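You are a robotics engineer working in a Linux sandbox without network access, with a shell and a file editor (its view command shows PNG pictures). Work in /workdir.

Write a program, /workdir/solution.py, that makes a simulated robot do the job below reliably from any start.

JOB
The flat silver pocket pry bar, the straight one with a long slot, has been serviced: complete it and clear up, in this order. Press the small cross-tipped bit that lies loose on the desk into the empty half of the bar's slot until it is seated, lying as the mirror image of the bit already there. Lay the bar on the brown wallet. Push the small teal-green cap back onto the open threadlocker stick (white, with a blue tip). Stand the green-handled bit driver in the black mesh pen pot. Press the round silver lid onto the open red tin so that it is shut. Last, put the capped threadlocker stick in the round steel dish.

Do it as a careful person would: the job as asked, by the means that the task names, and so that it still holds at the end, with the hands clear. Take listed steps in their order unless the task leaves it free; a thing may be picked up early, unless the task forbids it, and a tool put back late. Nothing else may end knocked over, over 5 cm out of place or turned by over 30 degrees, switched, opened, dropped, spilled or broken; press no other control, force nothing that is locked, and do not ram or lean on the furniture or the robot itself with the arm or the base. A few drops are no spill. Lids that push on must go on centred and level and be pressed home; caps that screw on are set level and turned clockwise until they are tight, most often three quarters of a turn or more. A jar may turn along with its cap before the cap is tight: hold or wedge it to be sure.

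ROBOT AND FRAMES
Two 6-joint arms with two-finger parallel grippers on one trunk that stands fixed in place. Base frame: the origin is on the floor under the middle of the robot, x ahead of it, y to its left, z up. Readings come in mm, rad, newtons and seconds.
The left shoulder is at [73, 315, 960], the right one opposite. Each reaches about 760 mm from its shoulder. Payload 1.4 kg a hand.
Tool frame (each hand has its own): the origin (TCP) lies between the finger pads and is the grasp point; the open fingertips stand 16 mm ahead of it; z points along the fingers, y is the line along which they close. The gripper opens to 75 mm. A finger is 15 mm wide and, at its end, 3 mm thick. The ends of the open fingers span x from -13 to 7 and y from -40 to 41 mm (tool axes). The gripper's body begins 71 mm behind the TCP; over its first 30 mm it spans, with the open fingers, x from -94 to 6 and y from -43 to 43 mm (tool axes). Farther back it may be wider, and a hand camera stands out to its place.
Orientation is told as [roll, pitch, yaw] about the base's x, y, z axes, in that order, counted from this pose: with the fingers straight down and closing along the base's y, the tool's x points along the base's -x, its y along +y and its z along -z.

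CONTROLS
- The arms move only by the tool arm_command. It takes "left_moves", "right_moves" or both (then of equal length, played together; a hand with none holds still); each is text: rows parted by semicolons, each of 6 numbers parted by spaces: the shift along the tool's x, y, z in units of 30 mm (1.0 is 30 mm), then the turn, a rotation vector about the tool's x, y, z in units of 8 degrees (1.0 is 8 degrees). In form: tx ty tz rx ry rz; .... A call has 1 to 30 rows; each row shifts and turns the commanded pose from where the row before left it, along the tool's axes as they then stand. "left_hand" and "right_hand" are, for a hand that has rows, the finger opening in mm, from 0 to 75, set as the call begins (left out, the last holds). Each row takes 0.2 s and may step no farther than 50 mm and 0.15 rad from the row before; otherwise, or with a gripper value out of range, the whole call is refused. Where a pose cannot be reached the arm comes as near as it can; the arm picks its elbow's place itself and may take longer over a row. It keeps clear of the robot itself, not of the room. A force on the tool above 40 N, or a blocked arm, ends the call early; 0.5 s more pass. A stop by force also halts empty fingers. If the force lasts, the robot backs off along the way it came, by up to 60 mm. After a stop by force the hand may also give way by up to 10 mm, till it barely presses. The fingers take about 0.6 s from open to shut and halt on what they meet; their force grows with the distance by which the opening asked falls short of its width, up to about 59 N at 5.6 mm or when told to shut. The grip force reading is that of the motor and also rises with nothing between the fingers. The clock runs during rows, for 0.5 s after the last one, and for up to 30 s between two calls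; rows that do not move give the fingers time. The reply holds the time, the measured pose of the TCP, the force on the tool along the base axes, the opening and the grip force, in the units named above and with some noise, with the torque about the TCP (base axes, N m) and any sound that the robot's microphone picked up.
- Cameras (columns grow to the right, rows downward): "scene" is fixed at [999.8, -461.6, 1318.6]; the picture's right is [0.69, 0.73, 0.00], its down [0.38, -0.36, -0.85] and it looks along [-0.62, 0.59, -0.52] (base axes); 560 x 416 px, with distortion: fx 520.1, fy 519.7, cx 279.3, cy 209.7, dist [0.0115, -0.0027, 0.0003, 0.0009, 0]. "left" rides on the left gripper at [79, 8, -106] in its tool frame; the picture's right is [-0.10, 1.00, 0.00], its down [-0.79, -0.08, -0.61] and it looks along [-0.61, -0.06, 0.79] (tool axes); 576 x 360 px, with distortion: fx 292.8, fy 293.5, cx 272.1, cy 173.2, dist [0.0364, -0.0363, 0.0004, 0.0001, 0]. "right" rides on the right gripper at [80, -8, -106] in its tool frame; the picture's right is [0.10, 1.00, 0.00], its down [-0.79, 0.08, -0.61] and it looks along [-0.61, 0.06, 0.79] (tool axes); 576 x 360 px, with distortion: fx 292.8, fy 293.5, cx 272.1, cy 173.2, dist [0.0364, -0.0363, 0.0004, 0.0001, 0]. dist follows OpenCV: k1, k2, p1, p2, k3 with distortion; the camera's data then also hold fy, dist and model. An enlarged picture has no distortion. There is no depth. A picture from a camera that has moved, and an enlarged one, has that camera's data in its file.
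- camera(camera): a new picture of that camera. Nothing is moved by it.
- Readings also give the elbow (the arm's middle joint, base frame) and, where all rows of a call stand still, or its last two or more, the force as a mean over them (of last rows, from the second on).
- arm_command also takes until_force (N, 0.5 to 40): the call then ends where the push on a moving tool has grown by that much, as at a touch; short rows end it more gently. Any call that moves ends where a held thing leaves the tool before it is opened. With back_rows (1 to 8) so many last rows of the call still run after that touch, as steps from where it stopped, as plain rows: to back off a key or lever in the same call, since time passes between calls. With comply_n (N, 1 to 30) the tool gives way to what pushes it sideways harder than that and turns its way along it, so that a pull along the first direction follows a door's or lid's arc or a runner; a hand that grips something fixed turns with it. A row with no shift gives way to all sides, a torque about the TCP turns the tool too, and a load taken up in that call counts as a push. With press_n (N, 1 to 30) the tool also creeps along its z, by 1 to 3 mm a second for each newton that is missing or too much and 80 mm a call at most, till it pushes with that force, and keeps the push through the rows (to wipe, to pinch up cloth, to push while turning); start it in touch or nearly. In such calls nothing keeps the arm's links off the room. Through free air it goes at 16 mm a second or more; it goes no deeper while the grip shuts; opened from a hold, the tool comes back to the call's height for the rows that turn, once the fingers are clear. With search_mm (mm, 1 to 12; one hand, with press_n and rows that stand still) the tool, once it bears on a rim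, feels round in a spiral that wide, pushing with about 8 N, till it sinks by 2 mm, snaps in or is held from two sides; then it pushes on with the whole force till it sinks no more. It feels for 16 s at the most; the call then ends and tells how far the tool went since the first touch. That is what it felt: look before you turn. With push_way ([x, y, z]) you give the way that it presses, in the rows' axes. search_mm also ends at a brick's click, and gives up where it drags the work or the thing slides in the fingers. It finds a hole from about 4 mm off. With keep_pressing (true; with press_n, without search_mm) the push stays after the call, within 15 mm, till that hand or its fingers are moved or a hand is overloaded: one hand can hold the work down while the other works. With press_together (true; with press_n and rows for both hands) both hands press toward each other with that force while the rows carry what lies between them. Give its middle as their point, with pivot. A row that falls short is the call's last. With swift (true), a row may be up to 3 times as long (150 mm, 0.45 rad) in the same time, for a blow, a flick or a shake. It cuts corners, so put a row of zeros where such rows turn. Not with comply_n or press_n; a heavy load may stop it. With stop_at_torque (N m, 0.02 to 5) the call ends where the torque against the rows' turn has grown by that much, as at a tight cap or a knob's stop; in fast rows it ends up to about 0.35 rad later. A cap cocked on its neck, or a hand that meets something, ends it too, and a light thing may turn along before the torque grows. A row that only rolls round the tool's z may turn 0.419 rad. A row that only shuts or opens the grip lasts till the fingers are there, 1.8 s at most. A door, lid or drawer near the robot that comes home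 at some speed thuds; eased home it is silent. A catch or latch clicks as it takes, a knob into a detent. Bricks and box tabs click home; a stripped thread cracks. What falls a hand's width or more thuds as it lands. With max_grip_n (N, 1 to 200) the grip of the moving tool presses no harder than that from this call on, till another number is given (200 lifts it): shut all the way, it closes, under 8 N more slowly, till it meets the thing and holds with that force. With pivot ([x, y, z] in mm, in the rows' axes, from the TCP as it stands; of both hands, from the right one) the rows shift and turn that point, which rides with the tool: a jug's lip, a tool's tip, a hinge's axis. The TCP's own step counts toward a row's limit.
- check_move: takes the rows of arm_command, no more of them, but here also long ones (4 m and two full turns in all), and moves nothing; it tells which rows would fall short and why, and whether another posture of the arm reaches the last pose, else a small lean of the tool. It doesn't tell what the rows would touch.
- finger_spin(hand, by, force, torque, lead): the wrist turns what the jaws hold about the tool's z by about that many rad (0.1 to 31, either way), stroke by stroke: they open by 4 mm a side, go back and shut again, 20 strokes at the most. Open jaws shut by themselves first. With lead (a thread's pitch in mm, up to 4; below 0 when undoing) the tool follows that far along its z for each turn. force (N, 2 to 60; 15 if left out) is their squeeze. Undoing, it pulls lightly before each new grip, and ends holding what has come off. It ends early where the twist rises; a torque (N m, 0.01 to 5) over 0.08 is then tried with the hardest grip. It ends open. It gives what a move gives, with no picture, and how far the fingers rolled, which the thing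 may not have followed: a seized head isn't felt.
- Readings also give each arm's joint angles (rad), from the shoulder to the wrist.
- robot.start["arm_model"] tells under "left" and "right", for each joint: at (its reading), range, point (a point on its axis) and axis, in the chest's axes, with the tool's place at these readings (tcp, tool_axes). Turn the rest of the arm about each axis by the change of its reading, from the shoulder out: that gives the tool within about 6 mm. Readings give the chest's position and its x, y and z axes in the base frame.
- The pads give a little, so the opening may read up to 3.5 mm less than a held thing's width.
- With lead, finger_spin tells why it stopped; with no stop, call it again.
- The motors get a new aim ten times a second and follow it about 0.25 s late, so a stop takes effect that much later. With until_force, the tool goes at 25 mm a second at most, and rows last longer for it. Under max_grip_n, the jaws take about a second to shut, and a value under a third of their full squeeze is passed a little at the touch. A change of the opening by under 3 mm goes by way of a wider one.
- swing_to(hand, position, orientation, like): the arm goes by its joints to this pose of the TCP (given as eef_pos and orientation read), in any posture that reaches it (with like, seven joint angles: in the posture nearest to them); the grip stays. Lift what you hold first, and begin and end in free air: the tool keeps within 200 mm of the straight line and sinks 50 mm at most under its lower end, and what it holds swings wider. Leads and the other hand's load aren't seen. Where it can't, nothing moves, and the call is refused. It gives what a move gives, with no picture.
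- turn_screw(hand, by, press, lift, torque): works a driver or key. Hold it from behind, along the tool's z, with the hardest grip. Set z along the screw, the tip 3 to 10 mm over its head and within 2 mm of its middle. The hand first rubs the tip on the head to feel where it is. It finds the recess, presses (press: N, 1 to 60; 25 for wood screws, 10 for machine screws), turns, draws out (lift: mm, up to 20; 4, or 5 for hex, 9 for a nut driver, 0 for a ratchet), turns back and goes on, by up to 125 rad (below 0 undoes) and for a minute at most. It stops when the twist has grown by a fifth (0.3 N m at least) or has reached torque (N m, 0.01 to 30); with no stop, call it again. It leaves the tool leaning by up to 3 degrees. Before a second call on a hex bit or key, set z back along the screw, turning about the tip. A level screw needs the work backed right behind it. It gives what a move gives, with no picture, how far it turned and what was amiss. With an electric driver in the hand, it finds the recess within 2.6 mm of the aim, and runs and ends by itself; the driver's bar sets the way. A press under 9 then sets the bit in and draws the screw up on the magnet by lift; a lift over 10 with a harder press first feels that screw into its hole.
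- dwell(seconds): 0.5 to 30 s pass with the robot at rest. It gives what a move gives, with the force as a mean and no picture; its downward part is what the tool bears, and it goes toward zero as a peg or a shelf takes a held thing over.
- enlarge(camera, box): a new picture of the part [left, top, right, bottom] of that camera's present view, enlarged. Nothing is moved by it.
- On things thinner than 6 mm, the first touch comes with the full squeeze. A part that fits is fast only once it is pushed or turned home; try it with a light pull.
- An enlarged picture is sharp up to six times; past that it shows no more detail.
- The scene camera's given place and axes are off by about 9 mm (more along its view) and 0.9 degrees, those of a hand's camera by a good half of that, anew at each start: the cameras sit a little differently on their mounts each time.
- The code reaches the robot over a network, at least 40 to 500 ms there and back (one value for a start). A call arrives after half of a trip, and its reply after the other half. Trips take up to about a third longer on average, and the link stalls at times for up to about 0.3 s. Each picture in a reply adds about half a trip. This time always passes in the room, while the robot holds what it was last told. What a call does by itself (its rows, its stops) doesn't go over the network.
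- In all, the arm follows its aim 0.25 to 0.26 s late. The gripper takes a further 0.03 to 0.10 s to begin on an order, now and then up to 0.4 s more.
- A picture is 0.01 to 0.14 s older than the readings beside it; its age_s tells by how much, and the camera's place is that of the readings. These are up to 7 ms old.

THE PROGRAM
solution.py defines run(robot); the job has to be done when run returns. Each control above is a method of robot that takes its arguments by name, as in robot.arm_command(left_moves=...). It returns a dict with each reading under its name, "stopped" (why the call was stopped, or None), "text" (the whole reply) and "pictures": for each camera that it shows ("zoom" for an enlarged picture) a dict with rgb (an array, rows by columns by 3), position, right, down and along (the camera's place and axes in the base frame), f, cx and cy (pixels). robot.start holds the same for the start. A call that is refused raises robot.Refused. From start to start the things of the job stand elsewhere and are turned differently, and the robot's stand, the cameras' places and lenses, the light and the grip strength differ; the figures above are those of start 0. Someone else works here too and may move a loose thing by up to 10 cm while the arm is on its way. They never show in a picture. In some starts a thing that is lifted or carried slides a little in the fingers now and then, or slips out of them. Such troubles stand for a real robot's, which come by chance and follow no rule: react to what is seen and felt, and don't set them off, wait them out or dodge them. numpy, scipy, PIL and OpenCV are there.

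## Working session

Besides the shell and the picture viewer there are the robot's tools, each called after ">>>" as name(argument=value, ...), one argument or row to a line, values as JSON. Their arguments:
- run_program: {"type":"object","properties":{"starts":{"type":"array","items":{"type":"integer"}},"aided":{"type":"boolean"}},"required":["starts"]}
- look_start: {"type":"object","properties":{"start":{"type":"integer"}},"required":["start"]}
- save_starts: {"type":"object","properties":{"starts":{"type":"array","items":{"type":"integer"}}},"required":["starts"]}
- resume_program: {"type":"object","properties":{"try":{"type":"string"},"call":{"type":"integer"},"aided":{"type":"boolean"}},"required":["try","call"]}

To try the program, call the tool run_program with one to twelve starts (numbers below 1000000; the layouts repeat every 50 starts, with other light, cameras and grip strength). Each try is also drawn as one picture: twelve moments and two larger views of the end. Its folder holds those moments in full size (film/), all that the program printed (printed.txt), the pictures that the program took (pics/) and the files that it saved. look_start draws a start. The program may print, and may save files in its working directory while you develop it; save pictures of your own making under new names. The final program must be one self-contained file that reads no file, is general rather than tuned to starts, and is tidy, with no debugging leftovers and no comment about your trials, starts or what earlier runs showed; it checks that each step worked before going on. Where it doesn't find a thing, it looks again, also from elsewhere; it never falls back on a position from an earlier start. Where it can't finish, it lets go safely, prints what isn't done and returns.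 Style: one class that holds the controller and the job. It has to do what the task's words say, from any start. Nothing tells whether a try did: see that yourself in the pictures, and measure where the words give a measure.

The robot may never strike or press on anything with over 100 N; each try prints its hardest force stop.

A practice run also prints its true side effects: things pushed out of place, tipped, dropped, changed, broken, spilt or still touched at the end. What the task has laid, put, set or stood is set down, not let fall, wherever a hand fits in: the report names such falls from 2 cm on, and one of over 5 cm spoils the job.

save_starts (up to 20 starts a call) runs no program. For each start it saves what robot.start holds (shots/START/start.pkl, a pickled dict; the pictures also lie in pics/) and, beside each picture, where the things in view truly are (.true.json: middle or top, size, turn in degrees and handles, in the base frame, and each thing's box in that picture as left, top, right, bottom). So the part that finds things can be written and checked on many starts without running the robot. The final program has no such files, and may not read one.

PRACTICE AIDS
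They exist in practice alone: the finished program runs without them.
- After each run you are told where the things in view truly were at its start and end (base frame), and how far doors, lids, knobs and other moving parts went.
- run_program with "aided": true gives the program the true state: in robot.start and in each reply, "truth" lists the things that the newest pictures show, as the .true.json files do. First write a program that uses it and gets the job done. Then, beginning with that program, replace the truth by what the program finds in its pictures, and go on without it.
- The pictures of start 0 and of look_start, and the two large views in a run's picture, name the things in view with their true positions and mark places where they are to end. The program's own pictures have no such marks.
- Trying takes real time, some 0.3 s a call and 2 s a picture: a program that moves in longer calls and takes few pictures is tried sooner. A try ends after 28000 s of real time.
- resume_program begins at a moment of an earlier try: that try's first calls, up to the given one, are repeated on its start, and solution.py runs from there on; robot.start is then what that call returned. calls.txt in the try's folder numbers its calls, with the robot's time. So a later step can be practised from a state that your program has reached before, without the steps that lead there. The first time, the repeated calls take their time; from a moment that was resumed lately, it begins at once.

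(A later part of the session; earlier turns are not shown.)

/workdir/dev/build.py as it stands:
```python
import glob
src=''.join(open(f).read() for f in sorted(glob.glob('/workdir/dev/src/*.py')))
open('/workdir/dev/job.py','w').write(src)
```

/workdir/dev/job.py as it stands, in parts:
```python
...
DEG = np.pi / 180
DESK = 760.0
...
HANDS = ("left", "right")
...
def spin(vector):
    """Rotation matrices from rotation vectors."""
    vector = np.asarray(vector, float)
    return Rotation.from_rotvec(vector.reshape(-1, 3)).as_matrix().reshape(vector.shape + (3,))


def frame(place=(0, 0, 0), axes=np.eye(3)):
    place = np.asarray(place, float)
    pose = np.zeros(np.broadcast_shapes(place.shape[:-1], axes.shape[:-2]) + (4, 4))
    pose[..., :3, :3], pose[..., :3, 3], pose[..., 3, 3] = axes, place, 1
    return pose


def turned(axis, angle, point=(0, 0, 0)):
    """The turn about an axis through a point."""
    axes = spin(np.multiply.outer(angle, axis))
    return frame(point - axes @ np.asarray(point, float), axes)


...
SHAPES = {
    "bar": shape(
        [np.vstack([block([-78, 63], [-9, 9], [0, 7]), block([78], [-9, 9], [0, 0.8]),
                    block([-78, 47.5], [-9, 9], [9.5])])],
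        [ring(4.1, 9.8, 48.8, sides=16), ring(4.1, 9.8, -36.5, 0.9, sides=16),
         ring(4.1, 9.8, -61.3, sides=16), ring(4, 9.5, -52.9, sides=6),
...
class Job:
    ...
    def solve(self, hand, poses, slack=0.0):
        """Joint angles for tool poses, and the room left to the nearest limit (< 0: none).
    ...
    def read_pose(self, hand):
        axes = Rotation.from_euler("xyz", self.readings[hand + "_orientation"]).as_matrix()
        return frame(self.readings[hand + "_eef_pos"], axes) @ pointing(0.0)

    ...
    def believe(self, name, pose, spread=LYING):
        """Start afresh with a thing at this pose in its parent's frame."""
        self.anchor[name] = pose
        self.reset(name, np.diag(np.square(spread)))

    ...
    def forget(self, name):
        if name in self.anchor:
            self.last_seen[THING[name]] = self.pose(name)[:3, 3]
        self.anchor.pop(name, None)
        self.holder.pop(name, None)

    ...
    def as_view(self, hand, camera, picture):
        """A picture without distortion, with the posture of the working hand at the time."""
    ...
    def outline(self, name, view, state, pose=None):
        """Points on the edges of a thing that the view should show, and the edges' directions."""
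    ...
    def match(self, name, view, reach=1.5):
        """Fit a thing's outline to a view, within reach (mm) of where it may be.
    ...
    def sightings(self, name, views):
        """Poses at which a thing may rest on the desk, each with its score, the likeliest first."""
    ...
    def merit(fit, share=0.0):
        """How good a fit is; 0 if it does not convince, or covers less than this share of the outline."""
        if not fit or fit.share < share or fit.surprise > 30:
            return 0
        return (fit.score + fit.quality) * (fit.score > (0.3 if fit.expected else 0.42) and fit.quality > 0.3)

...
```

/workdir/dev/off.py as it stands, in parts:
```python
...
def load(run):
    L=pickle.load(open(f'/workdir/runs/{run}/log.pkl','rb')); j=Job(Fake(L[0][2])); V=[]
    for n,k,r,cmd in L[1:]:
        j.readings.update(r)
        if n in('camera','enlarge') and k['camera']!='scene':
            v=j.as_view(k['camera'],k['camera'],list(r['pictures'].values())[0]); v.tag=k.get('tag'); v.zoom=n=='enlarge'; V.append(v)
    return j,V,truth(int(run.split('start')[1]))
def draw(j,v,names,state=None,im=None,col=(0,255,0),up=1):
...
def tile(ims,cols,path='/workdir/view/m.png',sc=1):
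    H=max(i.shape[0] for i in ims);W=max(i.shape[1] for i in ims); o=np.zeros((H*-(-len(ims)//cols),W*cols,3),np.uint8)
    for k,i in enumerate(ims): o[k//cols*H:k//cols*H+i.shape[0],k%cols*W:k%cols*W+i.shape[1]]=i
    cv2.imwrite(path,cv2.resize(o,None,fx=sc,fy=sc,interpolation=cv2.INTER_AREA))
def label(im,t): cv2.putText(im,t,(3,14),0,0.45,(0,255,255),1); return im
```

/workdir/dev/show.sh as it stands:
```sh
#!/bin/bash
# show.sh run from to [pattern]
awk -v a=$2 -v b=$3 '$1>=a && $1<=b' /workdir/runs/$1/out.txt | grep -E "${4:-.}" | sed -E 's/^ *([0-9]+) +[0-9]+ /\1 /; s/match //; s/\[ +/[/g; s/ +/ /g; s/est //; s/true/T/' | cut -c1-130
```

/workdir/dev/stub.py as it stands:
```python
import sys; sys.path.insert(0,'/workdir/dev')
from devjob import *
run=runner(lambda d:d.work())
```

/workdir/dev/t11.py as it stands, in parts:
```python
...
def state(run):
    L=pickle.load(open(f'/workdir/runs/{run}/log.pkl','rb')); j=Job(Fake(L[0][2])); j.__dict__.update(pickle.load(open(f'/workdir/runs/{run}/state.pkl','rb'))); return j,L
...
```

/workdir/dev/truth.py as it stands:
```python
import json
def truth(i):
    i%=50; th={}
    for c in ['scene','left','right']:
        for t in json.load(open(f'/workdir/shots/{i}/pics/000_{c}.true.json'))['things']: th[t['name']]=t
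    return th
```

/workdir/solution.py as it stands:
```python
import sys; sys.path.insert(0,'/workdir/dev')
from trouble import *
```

```bash
cd /workdir; cp dev/stub.py solution.py; dev/show.sh 037_start37 145 232 | head -90
```

```text
148 l f811 bar sc0.76 q0.93 sh0.49 su21 [630.1 241.5 783.8] 29 0 T [631 241 782] 28 0
149 l f609 wallet sc0.86 q0.75 sh0.45 su2 [630.7 244.1 769. ] 149 0 T [630 242 769] -31 0
149 STEP cap_stick
149 PLAN cap right tilt 48 [-4. -3. 20.] 0.6s 
154 cap not in view
155 cap not in view
155 cap not in view
155 SETBACK Setback('the cap is not where it was')
157 SEARCH cap 
164 CHOOSE ('cap', np.True_)
164 l f1577 cap sc0.87 q0.91 sh1.00 su0 [648. 10.9 772. ] -1 0 T [645 8 772] -45 0 gape 1.00
164 PLAN cap right tilt 51 [-5. -3. 24.] 11.5s 
168 cap not in view
169 cap not in view
169 cap not in view
169 SETBACK Setback('the cap is not where it was')
171 SEARCH cap 
178 CHOOSE ('cap', np.True_)
178 l f1554 cap sc0.88 q0.91 sh1.00 su0 [648.4 10.6 772. ] -0 0 T [645 8 772] -45 0 gape 1.00
178 RAKE cap [645 8 772] -45 0
178 raked [645 8 772] -45 0
178 PLAN cap right tilt 51 [-5. -3. 24.] 13.2s 
182 cap not in view
183 cap not in view
183 cap not in view
183 SETBACK Setback('the cap is not where it was')
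185 SEARCH cap 
192 CHOOSE ('cap', np.True_)
192 l f1564 cap sc0.88 q0.91 sh1.00 su0 [648.4 10.5 772. ] -1 0 T [645 8 772] -45 0 gape 1.00
192 RAKE cap [645 8 772] -45 0
192 raked [645 8 772] -45 0
192 PLAN cap right tilt 51 [-5. -3. 24.] 13.0s 
196 cap not in view
197 cap not in view
197 cap not in view
197 SETBACK Setback('the cap is not where it was')
199 SEARCH cap 
206 CHOOSE ('cap', np.True_)
206 l f1554 cap sc0.90 q0.93 sh1.00 su0 [648.9 10.4 772. ] -0 0 T [645 8 772] -45 0 gape 1.01
206 RAKE cap [645 8 772] -45 0
206 raked [645 8 772] -45 0
206 PLAN cap right tilt 51 [-5. -3. 24.] 14.9s 
210 r f1176 cap sc0.72 q0.82 sh0.29 su8 [648.3 9.8 772. ] -1 0 T [645 8 772] -45 0 gape 0.98
213 settle 3 from [8.8 9.8 -37.7] to [-0.5 0.5 0.2] b [-0.4 0.4 -0.1]
214 cap not in view
215 cap not in view
215 cap not in view
215 SETBACK Setback('the cap is not where it was')
217 SEARCH cap 
225 CHOOSE ('cap', np.True_)
225 l f1564 cap sc0.87 q0.90 sh1.00 su0 [648.4 9.7 772. ] -0 0 T [645 8 772] -45 0 gape 1.00
225 RAKE cap [645 8 772] -45 0
225 raked [645 8 772] -45 0
225 PLAN cap left tilt 45 [-5. 0. 29.] 14.0s 
228 l f1180 cap sc0.87 q0.94 sh1.00 su0 [648.4 9.6 772. ] -0 0 T [645 8 772] -45 0 gape 1.01
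230 settle 2 from [14.9 1.7 -33.8] to [0.8 0.1 -0.6] b [-0.3 0.8 -0.5]
231 l f1243 cap sc0.90 q0.96 sh1.00 su1 [648.3 9.7 772. ] -0 0 T [645 8 772] -45 0 gape 1.01
```

```bash
cd /workdir; cat dev/raw.py; python dev/raw.py 3 0.8 037_start37 154 155 168 210 214 215; dev/show.sh 037_start37 232 275
```

```text
"""raw.py run cols scale calls... : raw pictures from log.pkl"""
import sys,pickle,numpy as np,cv2
sys.path.insert(0,'/workdir/dev')
from off import tile,label
ims=[]
a=sys.argv[1:]; cols,sc=int(a[0]),float(a[1]); L=None
for x in a[2:]:
    if 'start' in x: L=pickle.load(open(f'/workdir/runs/{x}/log.pkl','rb')); continue
    im=list(L[int(x)][2]['pictures'].values())[0]['rgb'][:,:,::-1]
    ims.append(label((255*(im/255)**.7).astype(np.uint8).copy(),x))
tile(ims,cols,sc=sc)
237 settle 6 from [0.8 0.6 -16.5] to [0.8 -1.2 0.9] b [-0.1 0.5 -0.6]
238 l f1300 cap sc0.81 q0.62 sh1.00 su36 [647.7 9.1 772. ] -0 0 T [645 8 772] -45 0 gape 1.01
238 l f1300 cap sc0.81 q0.91 sh1.00 su2 [649.2 7. 772. ] -0 0 T [645 8 772] -45 0 gape 1.02
243 settle 5 from [1.7 -4. 1.4] to [0.3 -0.4 0.8] b [-0.2 0.4 -0.1]
244 l f1285 cap sc0.83 q0.91 sh1.00 su2 [648.7 7.3 772. ] -0 0 T [645 8 772] -45 0 gape 1.02
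245 TAKE cap width 19.7 [16.5 0.3 22.6]
247 l f1098 cap sc0.77 q0.72 sh0.82 su1 [648.1 8.1 782.7] -0 3 T [644 8 783] -44 1
249 l f1198 cap sc0.80 q0.97 sh0.82 su1 [569.4 -30.4 866.5] -14 2 T [565 -30 868] -58 2
250 l f1154 stick sc0.86 q0.85 sh0.52 su0 [571.8 -32. 794. ] 1 0 T [571 -33 794] 23 0
252 settle 2 from [3.5 -1.6 -17.1] to [0.3 0.1 -0.4] b [-0.2 0.4 -0.5]
253 l f1212 cap sc0.83 q0.96 sh0.84 su0 [571.4 -32.2 849.8] -14 0 T [567 -32 850] -58 1
254 l f921 stick sc0.87 q0.85 sh0.64 su0 [572. -32.2 794. ] 1 0 T [571 -33 794] 23 0
255 s f3300 stick sc0.81 q0.93 sh0.72 su2 [571.4 -32.2 794. ] -2 0 T [571 -33 794] 23 0
255 s f3300 cap sc0.67 q0.93 sh0.64 su3 [569.4 -32. 850.4] -14 1 T [567 -32 850] -58 1
258 settle 3 from [2.3 -0.2 -0.7] to [-0.8 0.1 0.1] b [-0.2 -0. -0.3]
259 l f1239 cap sc0.77 q0.95 sh0.85 su0 [572.7 -32.7 849.4] -17 1 T [570 -34 849] -61 1
260 l f925 stick sc0.87 q0.86 sh0.63 su5 [571.8 -32. 794. ] -2 0 T [571 -33 794] 23 0
261 s f3300 stick sc0.78 q0.84 sh0.72 su1 [571.8 -32. 794. ] -3 0 T [571 -33 794] 23 0
261 s f3300 cap sc0.72 q0.92 sh0.72 su5 [571.8 -33.2 849.7] -17 1 T [570 -34 849] -61 1
262 settle 1 from [0.2 1.1 -0. ] to [0.4 -0.2 0. ] b [-0.2 0.1 -0.7]
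263 l f1212 cap sc0.77 q0.95 sh0.84 su0 [571.8 -31.6 849.2] -18 1 T [569 -32 849] -62 1
264 l f921 stick sc0.86 q0.89 sh0.64 su0 [571.8 -31.9 794. ] -3 0 T [571 -33 794] 23 0
265 s f3300 stick sc0.76 q0.85 sh0.72 su1 [571.8 -31.9 794. ] -4 0 T [571 -33 794] 23 0
265 s f3300 cap sc0.71 q0.93 sh0.72 su1 [571.5 -31.6 849.7] -18 1 T [569 -32 849] -62 1
268 settle 3 from [0.6 -0.3 -6.5] to [-0.3 0.4 -0.5] b [-0.2 -0.1 -0.5]
269 l f1212 cap sc0.73 q0.94 sh0.84 su0 [572.8 -32.2 843.2] -20 1 T [571 -32 842] -63 1
270 l f847 stick sc0.85 q0.82 sh0.61 su5 [571.8 -32.1 794. ] -4 0 T [571 -33 794] 23 0
271 s f3346 stick sc0.76 q0.86 sh0.66 su2 [571.9 -32.2 794. ] -5 0 T [571 -33 794] 23 0
271 s f3346 cap sc0.75 q0.90 sh0.72 su4 [572.7 -31.9 842.9] -20 1 T [571 -32 842] -63 1
272 settle 1 from [-0.8 -0.2 0.3] to [-0.3 0.1 0.7] b [-0.2 -0.1 -0.5]
273 l f1184 cap sc0.73 q0.92 sh0.84 su0 [572.7 -32.3 842.2] -19 1 T [570 -32 842] -63 0
274 l f835 stick sc0.86 q0.81 sh0.60 su0 [571.8 -32.1 794. ] -5 0 T [571 -33 794] 23 0
275 s f3300 stick sc0.77 q0.87 sh0.65 su1 [571.8 -32.1 794. ] -5 0 T [571 -33 794] 23 0
275 s f3300 cap sc0.77 q0.91 sh0.72 su0 [572.3 -32.2 842.6] -19 1 T [570 -32 842] -63 0
```

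View /workdir/view/m.png

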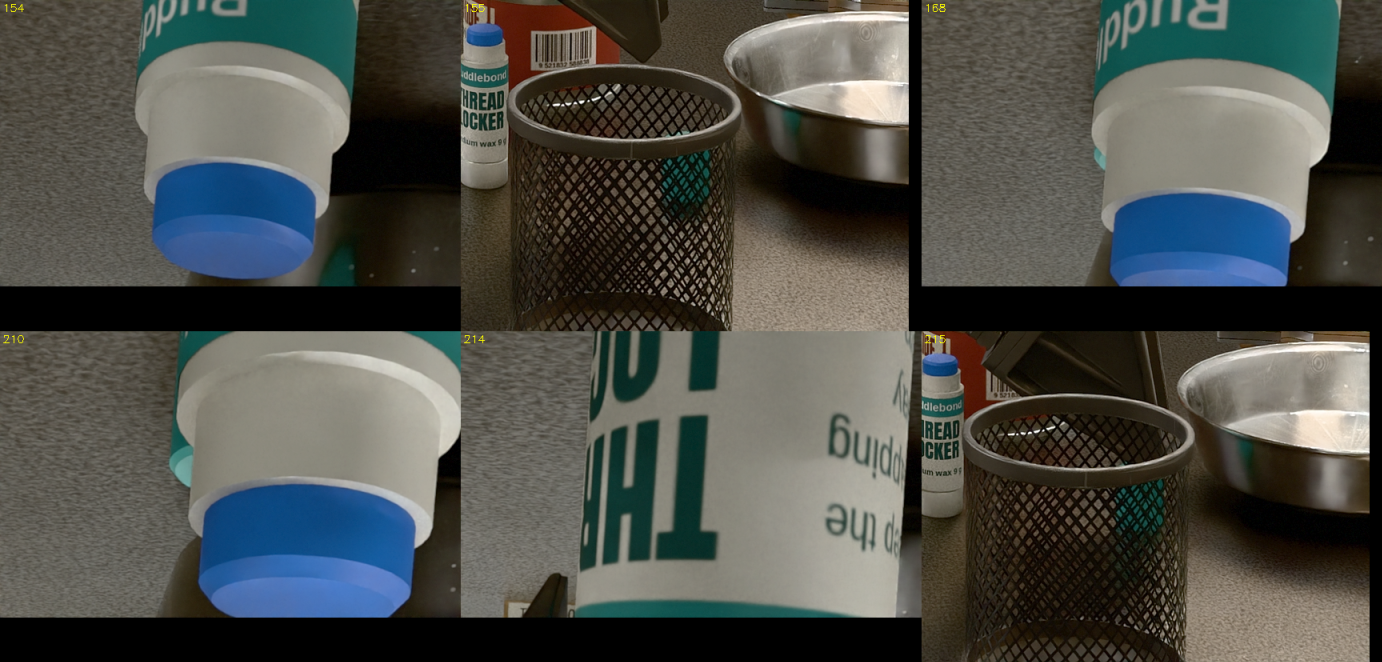

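```bash
cd /workdir; for r in runs/03[3-7]_* runs/02[5-9]_* runs/03[0-2]_*; do [ -f $r/out.txt ] || continue; awk -v r=$(basename $r) '/RELEASE bit/{if(!s){s=1; rel=$0; sub(/.*RELEASE bit/,"",rel)}} s==1&&/ press /{n++} s==1&&/SOUND/&&/snap/{snap=n+1; s=2} /STEP lay_bar/{s=3} END{if(rel!="") print r, rel, "presses", snap}' $r/out.txt; done; dev/show.sh 037_start32 70 180 'RELEASE|TAKE|bit sc|bar sc|press|descend|SETB|PLAN' | tail -50
```

```text
034_start20  [21.8  0.3 11.7] presses 1
034_start21  [21.7 -0.3 12.1] presses 1
034_start24  [22.1 -0.2 11.5] presses 1
034_start26  [22.1  0.3 11.4] presses 1
034_start27  [21.8  0.  11.2] presses 1
034_start28  [22.2  0.3 11.7] presses 1
034_start29  [21.3 -0.  10.9] presses 1
034_start31  [22.1  0.3 11.9] presses 1
037_start25  [21.8  0.2 10.5] presses 2
037_start32  [21.2 -0.2 11.8] presses 
037_start33  [21.5 -0.5 11.5] presses 1
037_start35  [21.9  0.4 12.3] presses 1
037_start37  [22.   0.2 12.3] presses 1
037_start38  [22.1  0.3 11.1] presses 1
037_start39  [22.5  1.  12.2] presses 1
026_start0  [23.1  0.1 11.6] presses 1
026_start1  [24.1  0.4 11.7] presses 1
026_start6  [23.7 -0.7 11.9] presses 1
029_start1  [23.  -0.3 11.2] presses 1
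029_start10  [22.9 -0.  11.7] presses 1
029_start11  [22.6 -0.5 11.7] presses 1
029_start13  [23.2  0.3 11.7] presses 1
029_start16  [23.2  0.1 11.6] presses 1
029_start17  [22.9  0.1 11.7] presses 1
029_start2  [23.5 -0.4 11.5] presses 1
029_start34  [22.4  0.4 12.3] presses 1
029_start4  [22.9 -0.2 12. ] presses 2
029_start6  [23.2  0.4 10.6] presses 1
029_start7  [22.7  0.3 11.5] presses 1
029_start9  [22.8  0.  12.1] presses 1
030_start11  [23.3 -0.2 11.7] presses 1
030_start16  [22.6  0.  11. ] presses 1
030_start34  [22.6  0.4 10.5] presses 
031_start0  [20.8  0.2 11.5] presses 1
031_start16  [22.7 -0.3 11.5] presses 1
031_start19  [25.1  0.1 11. ] presses 
031_start23  [21.   0.1 11.9] presses 1
031_start25  [25.3  0.3 11.4] presses 2
031_start3  [19.6 -0.3 10.9] presses 1
031_start34  [22.7  0.4 11.1] presses 1
031_start5  [18.  -0.4 11.8] presses 
032_start0  [24.8 -0.4 11.6] presses 3
032_start19  [25.1 -0.3 12.1] presses 6
032_start23  [17.8  0.3 11.9] presses 
032_start25  [25.7 -0.3 10.6] presses 3
032_start3  [24.9 -0.3 11.1] presses 4
032_start5  [18.4 -0.2 11.2] presses 2
73 descend True
80 press None
83 l f642 bar sc0.82 q0.98 sh0.45 su1 [504.9 292.3 763.5] -47 0 T [506 293 764] -47 0
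84 l f1031 bit sc0.58 q0.65 sh0.94 su3 [517.4 279.4 768.9] 133 5 T [519 279 764] -47 12
84 l f1031 bit sc0.60 q0.47 sh0.94 su1 [516. 279.9 769.8] 133 1 T [519 279 764] -47 12
90 descend True
100 press None
103 l f595 bar sc0.73 q0.96 sh0.54 su8 [505.2 291.4 763.5] -47 0 T [505 293 764] -48 0
104 l f1160 bit sc0.61 q0.64 sh0.94 su2 [515.3 280.3 767.4] 133 5 T [516 281 764] -48 9
104 l f1160 bit sc0.57 q0.56 sh0.94 su1 [514.3 280.5 768.6] 136 4 T [516 281 764] -48 9
111 descend True
125 press None
128 l f652 bar sc0.78 q0.98 sh0.43 su1 [505.2 291.4 763.5] -47 0 T [505 293 764] -48 0
129 l f1078 bit sc0.66 q0.47 sh0.94 su0 [515.2 279.7 767.3] 131 5 T [516 280 764] -48 10
129 l f1078 bit sc0.62 q0.48 sh0.94 su0 [514.9 279.5 767.4] 133 5 T [516 280 764] -48 10
141 descend True
153 press None
154 SETBACK Setback('the bit did not snap home')
156 PLAN bit left tilt 5 [-7. 0. 17.] 4.0s 
159 l f1252 bit sc0.59 q0.77 sh0.94 su1 [514.3 280.5 765.8] 133 5 T [515 281 764] -48 9
162 l f1371 bit sc0.52 q0.65 sh0.94 su0 [514.4 280.3 765.6] 133 5 T [515 281 764] -48 9
162 l f1371 bit sc0.49 q0.47 sh0.94 su0 [513.9 280.5 765.9] 131 5 T [515 281 764] -48 9
171 descend True
173 l f1352 bit sc0.62 q0.60 sh0.94 su4 [514.7 280.1 764.8] 133 6 T [515 281 764] -47 9
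173 l f1352 bit sc0.55 q0.79 sh0.94 su1 [514.2 281.4 765. ] 132 5 T [515 281 764] -47 9
175 SETBACK Setback('the bit was not caught')
180 l f1353 bit sc0.24 q0.37 sh1.00 su11 [501.2 281.2 764.9] 130 5 T [507 281 763] -40 0
180 l f1353 bit sc0.27 q0.26 sh0.96 su6 [501.9 281.1 764.9] 126 5 T [507 281 763] -40 0
180 SETBACK Setback('the bit is not where it was')
```

```bash
cd /workdir; cat dev/t9.py dev/ed.py dev/trouble.py; dev/show.sh 037_start32 176 260 | head -40; cat dev/t8.py
```

```text
from off import *
import glob
def restore(run,tag):
    j=Job.__new__(Job); j.__dict__.update(pickle.load(open(f'/workdir/runs/{run}/ck_{tag}.pkl','rb'))); j.__dict__.setdefault('mishaps',[]); return j
if __name__=='__main__':
  for f in sorted(glob.glob('/workdir/runs/029_*')):
    j=restore(f.split('/')[-1],'cap_stick'); print(f[-7:],[j.trim(h,j.state[j.part[h]]).round() for h in HANDS])
  j=restore('029_start34','cap_stick')
  for h in HANDS:
    for d in (0,10,20,30,40):
        P=j.pose('cap').copy(); u=P[:3,3]-j.arm[h].points[0]; u[2]=0; P[:3,3]-=d*u/norm(u)
        print(h,d,j.taking('cap',P).min(1))
def sub(p,*pairs):
    p='/workdir/dev/src/'+p if '/' not in p else p
    s=open(p).read()
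    for a,b in pairs:
        assert a in s,(p,a); s=s.replace(a,b)
    open(p,'w').write(s)
def cut(p,a,b,new):
    p='/workdir/dev/src/'+p if '/' not in p else p
    s=open(p).read(); i=s.index(a); k=s.index(b,i) if b else len(s); open(p,'w').write(s[:i]+new+s[k:])
import sys; sys.path.insert(0,'/workdir/dev')
from devjob import *
import json
def layout(d):
    c=np.array(d.T['wallet']['centre'][:2]) if 'wallet' in d.T else None
    best=None
    for k in range(40):
        try: T=json.load(open(glob.glob(f'/workdir/shots/{k}/pics/*scene*.true.json')[0]))
        except Exception: continue
        T=T if isinstance(T,list) else T.get('things',T.get('truth'))
        for t in T:
            if t['name']=='wallet':
                e=norm(np.array(t['centre'][:2])-c)
                if best is None or e<best[0]: best=e,k
    return best[1]
def topple(d,name,angle=70,flip=1):
    """take a thing with a tilted hand, turn it over and let it fall"""
    d.need(name)
    grasps,_=d.grasps(name); cost=d.taking(name,d.pose(name)); tilt=np.arccos(np.clip(-grasps[:,2,2],-1,1))
    P=d.pose(name); best=(np.inf,)
    for h,hand in enumerate(HANDS):
        ok=np.flatnonzero(np.isfinite(cost[h])&(tilt>10*DEG))
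        halts=[p for _,p in d.halts(name)][::3]+[P]
        for g in ok[np.argsort(cost[h][ok])][:25]:
            T2=np.array([p@grasps[g]@turned(Y,sgn*angle*DEG) for p in halts for sgn in (1,-1)])
            pts=carry(T2@inverse(grasps[g]),hull_points(SHAPES[name]))
            T2=raised(T2,DESK+9-pts[...,2].min(1))
            c=cost[h][g]+d.rate(hand,T2,np.vstack([hand_points(38),carry(inverse(grasps[g]),hull_points(SHAPES[name]))]),[name])
            if c.min()<best[0]: best=c.min(),hand,grasps[g],T2[c.argmin()]
    d.say('TOPPLE',name,best[:2])
    _,hand,g,T2=best
    d.pick(name,hand,g); d.slide(hand,raised(d.tool(hand),30)); d.travel(hand,raised(T2,30)); d.slide(hand,T2)
    d.grip(hand,50); d.forget(name); d.lift(hand); d.call('camera',camera='scene'); d.say('toppled',d.true(name))
def cock(d,far,way):
    hand,goal=d.bring('lid'); goal=frame([far*np.cos(way),far*np.sin(way),0])@goal
    for height in (14,6.5): d.align(hand,lambda:d.tool_for('lid',goal,height),['lid','tin'],1.2,1.2)
    d.release('lid',75,25); d.call('camera',camera='scene'); d.say('COCKED',d.true('lid'),d.true('tin'))
def fn(d):
    k=layout(d); d.say('layout',k)
    if k not in SCEN: return d.work()
    d.find_all(); SCEN[k](d)
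    for h in HANDS: d.park(h)
def A(d):
    topple(d,'cap'); d.attempt(d.cap_stick); topple(d,'capped stick'); d.attempt(d.put_stick)
def B(d):
    topple(d,'stick'); d.attempt(d.cap_stick)
def C(far,way):
    def f(d):
        def step():
            if not hasattr(d,'cocked'): d.cocked=1; cock(d,far,way)
            d.shut_tin()
        d.attempt(step)
    return f
def BC(far,way):
    def f(d): C(far,way)(d); B(d)
    return f
def AC(far,way):
    def f(d): C(far,way)(d); A(d)
    return f
def BIT(x,then=None):
    def f(d):
        job.SEAT[0,3]=x; hand,goal=d.line_up('bit',13,8.8); d.release('bit',12,20); goal=frame([21.8-x,0,0])@goal; job.SEAT[0,3]=21.8
        d.say('lies',d.true('bit'),d.true('bar'))
        try: d.push_home(hand,'bit',goal,4.5)
        except Setback as e: d.say('SETBACK',e); d.recover()
        d.forget('bit')
        if then: then(d)
    return f
def CAP(d):
    topple(d,'cap'); d.attempt(d.cap_stick)
def FLIP(d):
    for k in range(3):
        hand=d.hold('bar'); P=d.pose('bar'); g=inverse(d.in_parent('bar')); T2=[]
        for y in AROUND[::2]:
            for ax in (X,Y):
                for a in (-150,-130,130,150):
                    for h in (70,100,130,160):
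                        Q=raised(P@turned(Z,y)@turned(ax,a*DEG),h)
                        if carry(Q,SHAPES['bar'].points)[:,2].min()>DESK+30: T2.append((Q@g,h/50+(ax is Y)*2))
        T2,c=map(np.array,zip(*T2)); c=c+d.rate(hand,T2,hand_points(36),['bar'])
        d.say('FLIP',c.min(),T2[c.argmin()][:3,3]); d.slide(hand,raised(d.tool(hand),100)); d.travel(hand,T2[c.argmin()]); d.grip(hand,70); d.forget('bar'); d.lift(hand); d.park(hand); d.call('camera',camera='scene'); d.say('dropped',d.true('bar'))
        if d.T['pocket pry bar']['tilt']>45: break
    d.attempt(d.lay_bar)
def both(*fs):
    def f(d):
        for g in fs: g(d)
    return f
SCEN={19:both(C(10,1),FLIP),23:both(C(7,5),FLIP),5:both(C(4,3),FLIP)}
run=runner(fn)
177 RAKE bit [507 281 763] -40 0
180 l f1353 bit sc0.24 q0.37 sh1.00 su11 [501.2 281.2 764.9] 130 5 T [507 281 763] -40 0
180 l f1353 bit sc0.27 q0.26 sh0.96 su6 [501.9 281.1 764.9] 126 5 T [507 281 763] -40 0
180 SETBACK Setback('the bit is not where it was')
182 SEARCH bit 
184 SOUND thud, thud
189 l f1761 bit sc0.48 q0.47 sh0.94 su1 [705.8 515.3 763.2] 137 0 T [511 281 763] -63 0
189 l f1761 bit sc0.53 q0.40 sh0.93 su3 [706.6 515.6 763.2] -37 0 T [511 281 763] -63 0
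191 l f1761 bit sc0.49 q0.41 sh0.94 su1 [706.4 517.8 763.2] 136 0 T [511 281 763] -63 0
191 l f1761 bit sc0.51 q0.35 sh0.93 su2 [706.4 517.5 763.2] -42 0 T [511 281 763] -63 0
193 l f1760 bit sc0.45 q0.42 sh0.93 su5 [700.7 523. 763.2] 134 0 T [511 281 763] -63 0
193 l f1760 bit sc0.54 q0.34 sh0.91 su1 [706.4 515.6 763.2] -48 0 T [511 281 763] -63 0
196 r f1761 bit sc0.13 q0.29 sh0.94 su10 [636.9 10.8 763.2] 109 0 T [511 281 763] -63 0
196 r f1761 bit sc0.14 q0.30 sh0.94 su9 [641.2 -1.4 763.2] -83 0 T [511 281 763] -63 0
198 r f1420 bit sc0.09 q0.29 sh0.92 su14 [500.3 -50.1 763.2] 51 0 T [511 281 763] -63 0
198 r f1420 bit sc0.11 q0.24 sh0.94 su12 [497. -46. 763.2] -130 0 T [511 281 763] -63 0
220 l f1364 bit sc0.16 q0.40 sh0.93 su1 [507.8 402.8 763.2] 4 0 T [511 281 763] -63 0
220 l f1364 bit sc0.18 q0.47 sh0.94 su4 [505.6 403.5 763.2] 171 0 T [511 281 763] -63 0
222 l f1358 bit sc0.77 q0.49 sh0.26 su0 [372.5 122.7 763.2] 120 0 T [511 281 763] -63 0
222 l f1358 bit sc0.56 q0.60 sh0.29 su3 [377.6 114.6 763.2] -59 0 T [511 281 763] -63 0
224 bit not in view
224 bit not in view
244 l f1761 bit sc0.48 q0.48 sh0.95 su2 [704.7 516.6 763.2] 129 0 T [511 281 763] -63 0
244 l f1761 bit sc0.54 q0.54 sh0.93 su1 [704.8 515.9 763.2] -42 0 T [511 281 763] -63 0
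246 l f1761 bit sc0.45 q0.44 sh0.95 su1 [705.4 515.9 763.2] 130 0 T [511 281 763] -63 0
246 l f1761 bit sc0.53 q0.54 sh0.93 su0 [704.7 515.2 763.2] -45 0 T [511 281 763] -63 0
248 l f1760 bit sc0.42 q0.37 sh0.93 su1 [704.9 516.8 763.2] 135 0 T [511 281 763] -63 0
248 l f1760 bit sc0.49 q0.35 sh0.91 su1 [706.6 514.4 763.2] -48 0 T [511 281 763] -63 0
250 bit not in view
250 bit not in view
252 bit not in view
252 l f1352 bit sc0.56 q0.43 sh0.22 su6 [376.7 117. 763.2] -50 0 T [511 281 763] -63 0
from off import *
import time,os
from v4 import prep
j,V,T=prep(os.environ.get('RUN','013_start1')); j.readings.update(pickle.load(open('/workdir/runs/013_start1/log.pkl','rb'))[0][2])
NAMES['capped stick']=NAMES['stick']
for s in map(int,sys.argv[1:]) if sys.argv[1:] else range(40):
    T=truth(s); out=[]; j.anchor={}
    for n in NAMES:
        if NAMES[n] in T and n!='capped stick': j.believe(n,true_pose(T,n))
    t=time.time()
    for n in HOMES:
        if n=='capped stick': j.believe(n,j.pose('stick')); j.forget('stick')
        if n not in j.anchor: continue
        try:
            t1=time.time(); m,h,g,v=j.plan(n); z=g[:3,2]; out.append('%s:%s %.0f%s'%(n[:3],h[0],np.arccos(min(1,-z[2]))/DEG,'' if v is None else ' VIA %s%s%d(%.0fs)'%(m,(v-j.pose(m))[:2,3].round(),wrap(heading(v[:3,0])-heading(j.pose(m)[:3,0]))/DEG,time.time()-t1)))
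            if v is not None and m!=n: j.believe(m,v); m,h,g,v=j.plan(n); out.append('then %s %.0f %s'%(h[0],np.arccos(min(1,-g[2,2]))/DEG,v is None))
        except Setback as e: out.append(n[:3]+':NONE')
        j.forget(n)
    print(s,*out,'%.1fs'%(time.time()-t),flush=True)
```

```bash
cd /workdir; cat dev/off.py; dev/show.sh 034_start20 95 175 'bar|SETB|SEARCH|SOUND' | head -30
```

```text
"""offline helpers"""
import sys; sys.path.insert(0,'/workdir/dev')
import build, pickle, numpy as np, cv2
import job; from job import *
from truth import truth
np.set_printoptions(precision=2,suppress=True,linewidth=200)
NAMES={'bar':'pocket pry bar','bit':'cross bit','wallet':'wallet','cap':'threadlocker cap','stick':'threadlocker stick','driver':'magnetic bit handle','pot':'pen pot','tin':'lever-lid tin','lid':'tin lid','dish':'steel parts dish'}
class Fake:
    def __init__(s,start): s.start=start
def true_pose(T,n):
    t=T[NAMES[n]]; return frame([*t['centre'][:2],DESK],spin(Z*(t['yaw']+(180 if n=='bit' else 0))*DEG))
def load(run):
    L=pickle.load(open(f'/workdir/runs/{run}/log.pkl','rb')); j=Job(Fake(L[0][2])); V=[]
    for n,k,r,cmd in L[1:]:
        j.readings.update(r)
        if n in('camera','enlarge') and k['camera']!='scene':
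            v=j.as_view(k['camera'],k['camera'],list(r['pictures'].values())[0]); v.tag=k.get('tag'); v.zoom=n=='enlarge'; V.append(v)
    return j,V,truth(int(run.split('start')[1]))
def draw(j,v,names,state=None,im=None,col=(0,255,0),up=1):
    state=j.state if state is None else state
    if im is None: im=cv2.resize(v.rgb[:,:,::-1].copy(),None,fx=up,fy=up,interpolation=cv2.INTER_CUBIC)
    for n in names:
        p,d,s=j.outline(n,v,state)
        if len(p):
            u=project(v,carry(inverse(j.eye(v,state))@j.pose(n,state,v),p))
            for a in (u+0.5)*up-0.5: cv2.circle(im,(int(a[0]*16),int(a[1]*16)),10,col,-1,cv2.LINE_AA,4)
    return im
def tile(ims,cols,path='/workdir/view/m.png',sc=1):
    H=max(i.shape[0] for i in ims);W=max(i.shape[1] for i in ims); o=np.zeros((H*-(-len(ims)//cols),W*cols,3),np.uint8)
    for k,i in enumerate(ims): o[k//cols*H:k//cols*H+i.shape[0],k%cols*W:k%cols*W+i.shape[1]]=i
    cv2.imwrite(path,cv2.resize(o,None,fx=sc,fy=sc,interpolation=cv2.INTER_AREA))
def label(im,t): cv2.putText(im,t,(3,14),0,0.45,(0,255,255),1); return im
95 l f1023 bar sc0.64 q0.81 sh0.49 su1 [498.9 285.3 763.5] -47 0 T [498 286 764] -47 0
96 TAKE bar width 17.2 [4.1 0.7 18.7]
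98 l f893 bar sc0.66 q0.83 sh0.46 su0 [495.1 283.9 774.3] -47 1 T [494 286 774] -47 1
100 SETBACK Setback('the left arm was stopped: stopped in row 8 (left hand): the held thing left the tool; the commanded pose is n
102 SEARCH bar 
108 l f609 bar sc0.39 q0.34 sh0.99 su1 [480.4 269.1 763.5] 124 0 T [485 267 768] -57 180
108 l f609 bar sc0.56 q0.45 sh0.99 su6 [486.1 264.9 763.5] -56 0 T [485 267 768] -57 180
110 l f757 bar sc0.48 q0.33 sh0.99 su1 [483.9 265.2 763.5] 123 0 T [485 267 768] -57 180
110 l f757 bar sc0.52 q0.48 sh0.99 su6 [484.6 264.3 763.5] -57 0 T [485 267 768] -57 180
112 l f585 bar sc0.42 q0.51 sh0.99 su6 [484.1 267.3 763.5] 124 0 T [485 267 768] -57 180
112 l f585 bar sc0.44 q0.48 sh0.89 su4 [486.1 264.4 763.5] -56 0 T [485 267 768] -57 180
115 r f886 bar sc0.11 q0.24 sh0.83 su13 [590.7 -81.9 763.5] 100 0 T [485 267 768] -57 180
115 r f886 bar sc0.13 q0.29 sh0.81 su10 [585.3 -78.9 763.5] -74 0 T [485 267 768] -57 180
117 r f727 bar sc0.38 q0.37 sh0.99 su4 [452.6 -204.1 763.5] 135 0 T [485 267 768] -57 180
117 r f727 bar sc0.39 q0.24 sh0.99 su3 [448.4 -194. 763.5] -46 0 T [485 267 768] -57 180
138 l f624 bar sc0.51 q0.15 sh0.99 su1 [483.8 266.5 763.5] 124 0 T [485 267 768] -57 180
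138 l f624 bar sc0.57 q0.49 sh0.99 su6 [485.9 264.9 763.5] -57 0 T [485 267 768] -57 180
140 l f752 bar sc0.49 q0.33 sh0.99 su0 [484.4 264.3 763.5] 123 0 T [485 267 768] -57 180
140 l f752 bar sc0.52 q0.49 sh0.99 su6 [484.7 264. 763.5] -57 0 T [485 267 768] -57 180
142 l f570 bar sc0.42 q0.47 sh1.00 su5 [482.2 270.1 763.5] 124 0 T [485 267 768] -57 180
142 l f570 bar sc0.45 q0.48 sh0.95 su7 [486.3 263.9 763.5] -56 0 T [485 267 768] -57 180
144 l f631 bar sc0.30 q0.28 sh0.99 su10 [444.1 324.5 763.5] 125 0 T [485 267 768] -57 180
144 l f631 bar sc0.23 q0.33 sh0.99 su7 [441.3 323.2 763.5] -58 0 T [485 267 768] -57 180
164 l f620 bar sc0.52 q0.33 sh0.99 su1 [484.3 267.2 763.5] 123 0 T [485 267 768] -57 180
164 l f620 bar sc0.57 q0.47 sh0.99 su6 [485.6 265.3 763.5] -57 0 T [485 267 768] -57 180
166 l f751 bar sc0.50 q0.32 sh0.99 su1 [484.2 265.4 763.5] 123 0 T [485 267 768] -57 180
166 l f751 bar sc0.51 q0.48 sh0.99 su7 [485. 264.1 763.5] -57 0 T [485 267 768] -57 180
168 l f572 bar sc0.42 q0.50 sh1.00 su6 [482.2 269.6 763.5] 124 0 T [485 267 768] -57 180
168 l f572 bar sc0.46 q0.49 sh0.95 su6 [486.1 263.8 763.5] -56 0 T [485 267 768] -57 180
170 l f655 bar sc0.29 q0.27 sh0.99 su7 [443.2 326.8 763.5] 124 0 T [485 267 768] -57 180
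```

```bash
mkdir -p /tmp/w; cd /tmp/w; cat > /workdir/dev/t12.py <<'E'
from off import *
def restore(run,tag):
    d=Job.__new__(Job); d.__dict__.update(pickle.load(open(f'/workdir/runs/{run}/ck_{tag}.pkl','rb')))
    old,S,C=d.part,d.state,d.cover
    d.part={h:old[h] for h in HANDS}|{n:slice(60+6*k,66+6*k) for k,n in enumerate(['scene',*SHAPES,'glance'])}
    old={n:v for n,v in old.items() if n in d.part}
    N=d.part['glance'].stop; a=np.concatenate([np.arange(N)[d.part[n]] for n in old]); b=np.concatenate([np.arange(len(S))[old[n]] for n in old])
    d.state=np.zeros(N); d.cover=np.zeros((N,N)); d.state[a]=S[b]; d.cover[np.ix_(a,a)]=C[np.ix_(b,b)]
    return d
if __name__=='__main__':
  run='034_start20'; j=restore(run,'lay_bar'); L=pickle.load(open(f'/workdir/runs/{run}/log.pkl','rb')); j.forget('bar'); ims=[]
  for n,pose in ((108,(484,266,-57)),(110,(488,262,-55)),(112,(482,269,-60)),(115,(588,-80,100)),(117,(450,-200,135)),(144,(443,324,125))):
    _,k,r,_=L[n]; j.readings.update(r); h=k['camera']
    for hh,arm in j.arm.items(): arm.motors=j.solve(hh,j.read_pose(hh))[0]
    v=j.as_view(h,h,r['pictures']['zoom']); P=frame([*pose[:2],DESK],spin(Z*pose[2]*DEG)); out=[]; best=(-1,)
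    for kind in ('bar','upturned bar'):
        for t in (0,np.pi):
            j.believe(kind,P@turned(Z,t)); f=j.match(kind,v); m=j.merit(f,.4); out.append('%s %.2f'%(kind[:3],m))
            if f and m>best[0]: best=m,label(draw(j,v,[kind],f.state),kind+' %.2f'%m),j.pose(kind,f.state)[:2,3]
            del j.anchor[kind]
    print(n,out,best[2]); ims.append(best[1])
  tile(ims[:3],3,sc=.8)
E
PYTHONPATH=/workdir/dev python /workdir/dev/t12.py
```

```text
Traceback (most recent call last):
  File "/workdir/dev/t12.py", line 1, in <module>
    from off import *
  File "/workdir/dev/off.py", line 3, in <module>
    import build, pickle, numpy as np, cv2
ModuleNotFoundError: No module named 'cv2'
```

View /workdir/view/m.png

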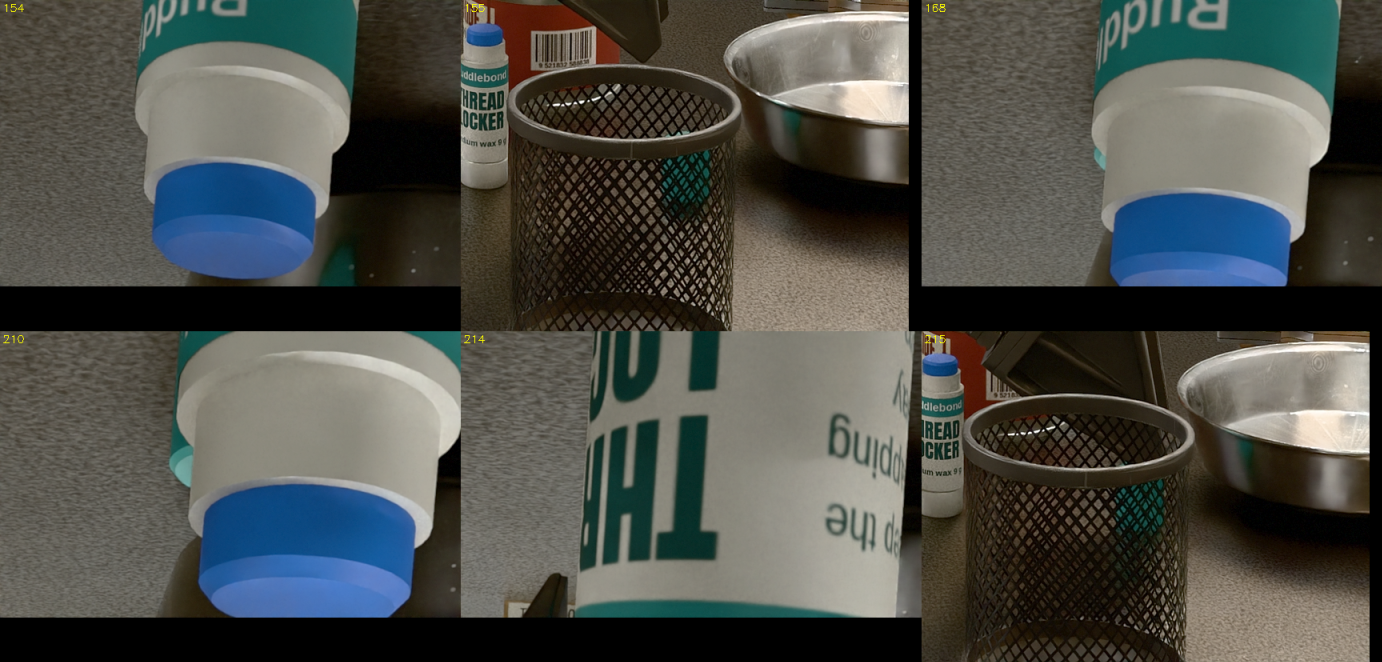

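```bash
cd /tmp/w; python /workdir/dev/t12.py
```

```text
Traceback (most recent call last):
  File "/workdir/dev/t12.py", line 11, in <module>
    run='034_start20'; j=restore(run,'lay_bar'); L=pickle.load(open(f'/workdir/runs/{run}/log.pkl','rb')); j.forget('bar'); ims=[]
                                                               ~~~~^^^^^^^^^^^^^^^^^^^^^^^^^^^^^^^^^^^^^
FileNotFoundError: [Errno 2] No such file or directory: '/workdir/runs/034_start20/log.pkl'
```

```bash
cd /workdir; ls runs/034_start20 runs/034_start20/pics | head -40; ls runs/034_start20/pics | sed -n 60,90p; ls runs/*/log.pkl | tail -12; df -h /workdir | tail -1
```

```text
runs/034_start20:
__pycache__
calls.txt
ck_lay_bar.pkl
ck_seat_bit.pkl
film.png
job_used.py
out.txt
ov
printed.txt
solution.py
state.pkl
runs/035_start5/log.pkl
runs/036_start20/log.pkl
runs/037_start19/log.pkl
runs/037_start23/log.pkl
runs/037_start25/log.pkl
runs/037_start32/log.pkl
runs/037_start33/log.pkl
runs/037_start35/log.pkl
runs/037_start37/log.pkl
runs/037_start38/log.pkl
runs/037_start39/log.pkl
runs/037_start5/log.pkl
/dev/vda        252G  4.9G   77G   6% /ls: cannot access 'runs/034_start20/pics': No such file or directory
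ls: cannot access 'runs/034_start20/pics': No such file or directory
```

```bash
cd /tmp/w; cat > /workdir/dev/t13.py <<'E'
from t12 import *
run='037_start32'; j=restore(run,'seat_bit'); L=pickle.load(open(f'/workdir/runs/{run}/log.pkl','rb')); j.forget('bar'); j.forget('bit'); ims=[]
P=frame([499,329,DESK],spin(Z*-96*DEG))
for n in range(183,len(L)):
    c,k,r,_=L[n]; j.readings.update(r)
    if c not in('camera','enlarge') or k['camera']=='scene': continue
    h=k['camera']
    for hh,arm in j.arm.items(): arm.motors=j.solve(hh,j.read_pose(hh))[0]
    v=j.as_view(h,h,list(r['pictures'].values())[0]); out=[]; best=(-1,)
    if j.outline('bar',v,j.state,P)[2]<.5: continue
    for kind in ('bar','upturned bar'):
        for t in (0,np.pi):
            j.believe(kind,P@turned(Z,t)); f=j.match(kind,v); m=j.merit(f,.4); out.append('%s %.2f'%(kind[:3],m))
            if f and m>best[0]: best=m,label(draw(j,v,[kind],f.state,up=2),kind+' %.2f'%m),j.pose(kind,f.state)[:2,3]
            del j.anchor[kind]
    print(n,round(v.f),out,best[2],[(round(s,2),p[:2,3]) for s,p in islice(j.sightings('bar',[v]),1)]); ims.append(best[1])
    if len(ims)>5: break
tile(ims[:2],2,sc=.7)
E
python /workdir/dev/t13.py
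```

```text
185 293 ['bar 1.24', 'bar 1.08', 'upt 1.81', 'upt 1.31'] [498.04 330.74] [(np.float32(0.37), array([496., 328.]))]
187 293 ['bar 1.09', 'bar 1.01', 'upt 1.74', 'upt 1.09'] [497.87 330.4 ] [(np.float32(0.36), array([778., 424.]))]
202 293 ['bar 1.15', 'bar 0.00', 'upt 1.45', 'upt 1.15'] [495.94 328.95] [(np.float32(0.54), array([496., 330.]))]
204 293 ['bar 0.00', 'bar 0.00', 'upt 1.45', 'upt 0.00'] [496.05 328.75] [(np.float32(0.5), array([496., 330.]))]
206 293 ['bar 0.00', 'bar 0.98', 'upt 1.31', 'upt 0.98'] [495.55 327.29] [(np.float32(0.43), array([496., 328.]))]
208 293 ['bar 0.96', 'bar 0.99', 'upt 1.49', 'upt 1.09'] [496.72 330.55] [(np.float32(0.56), array([498., 334.]))]
```

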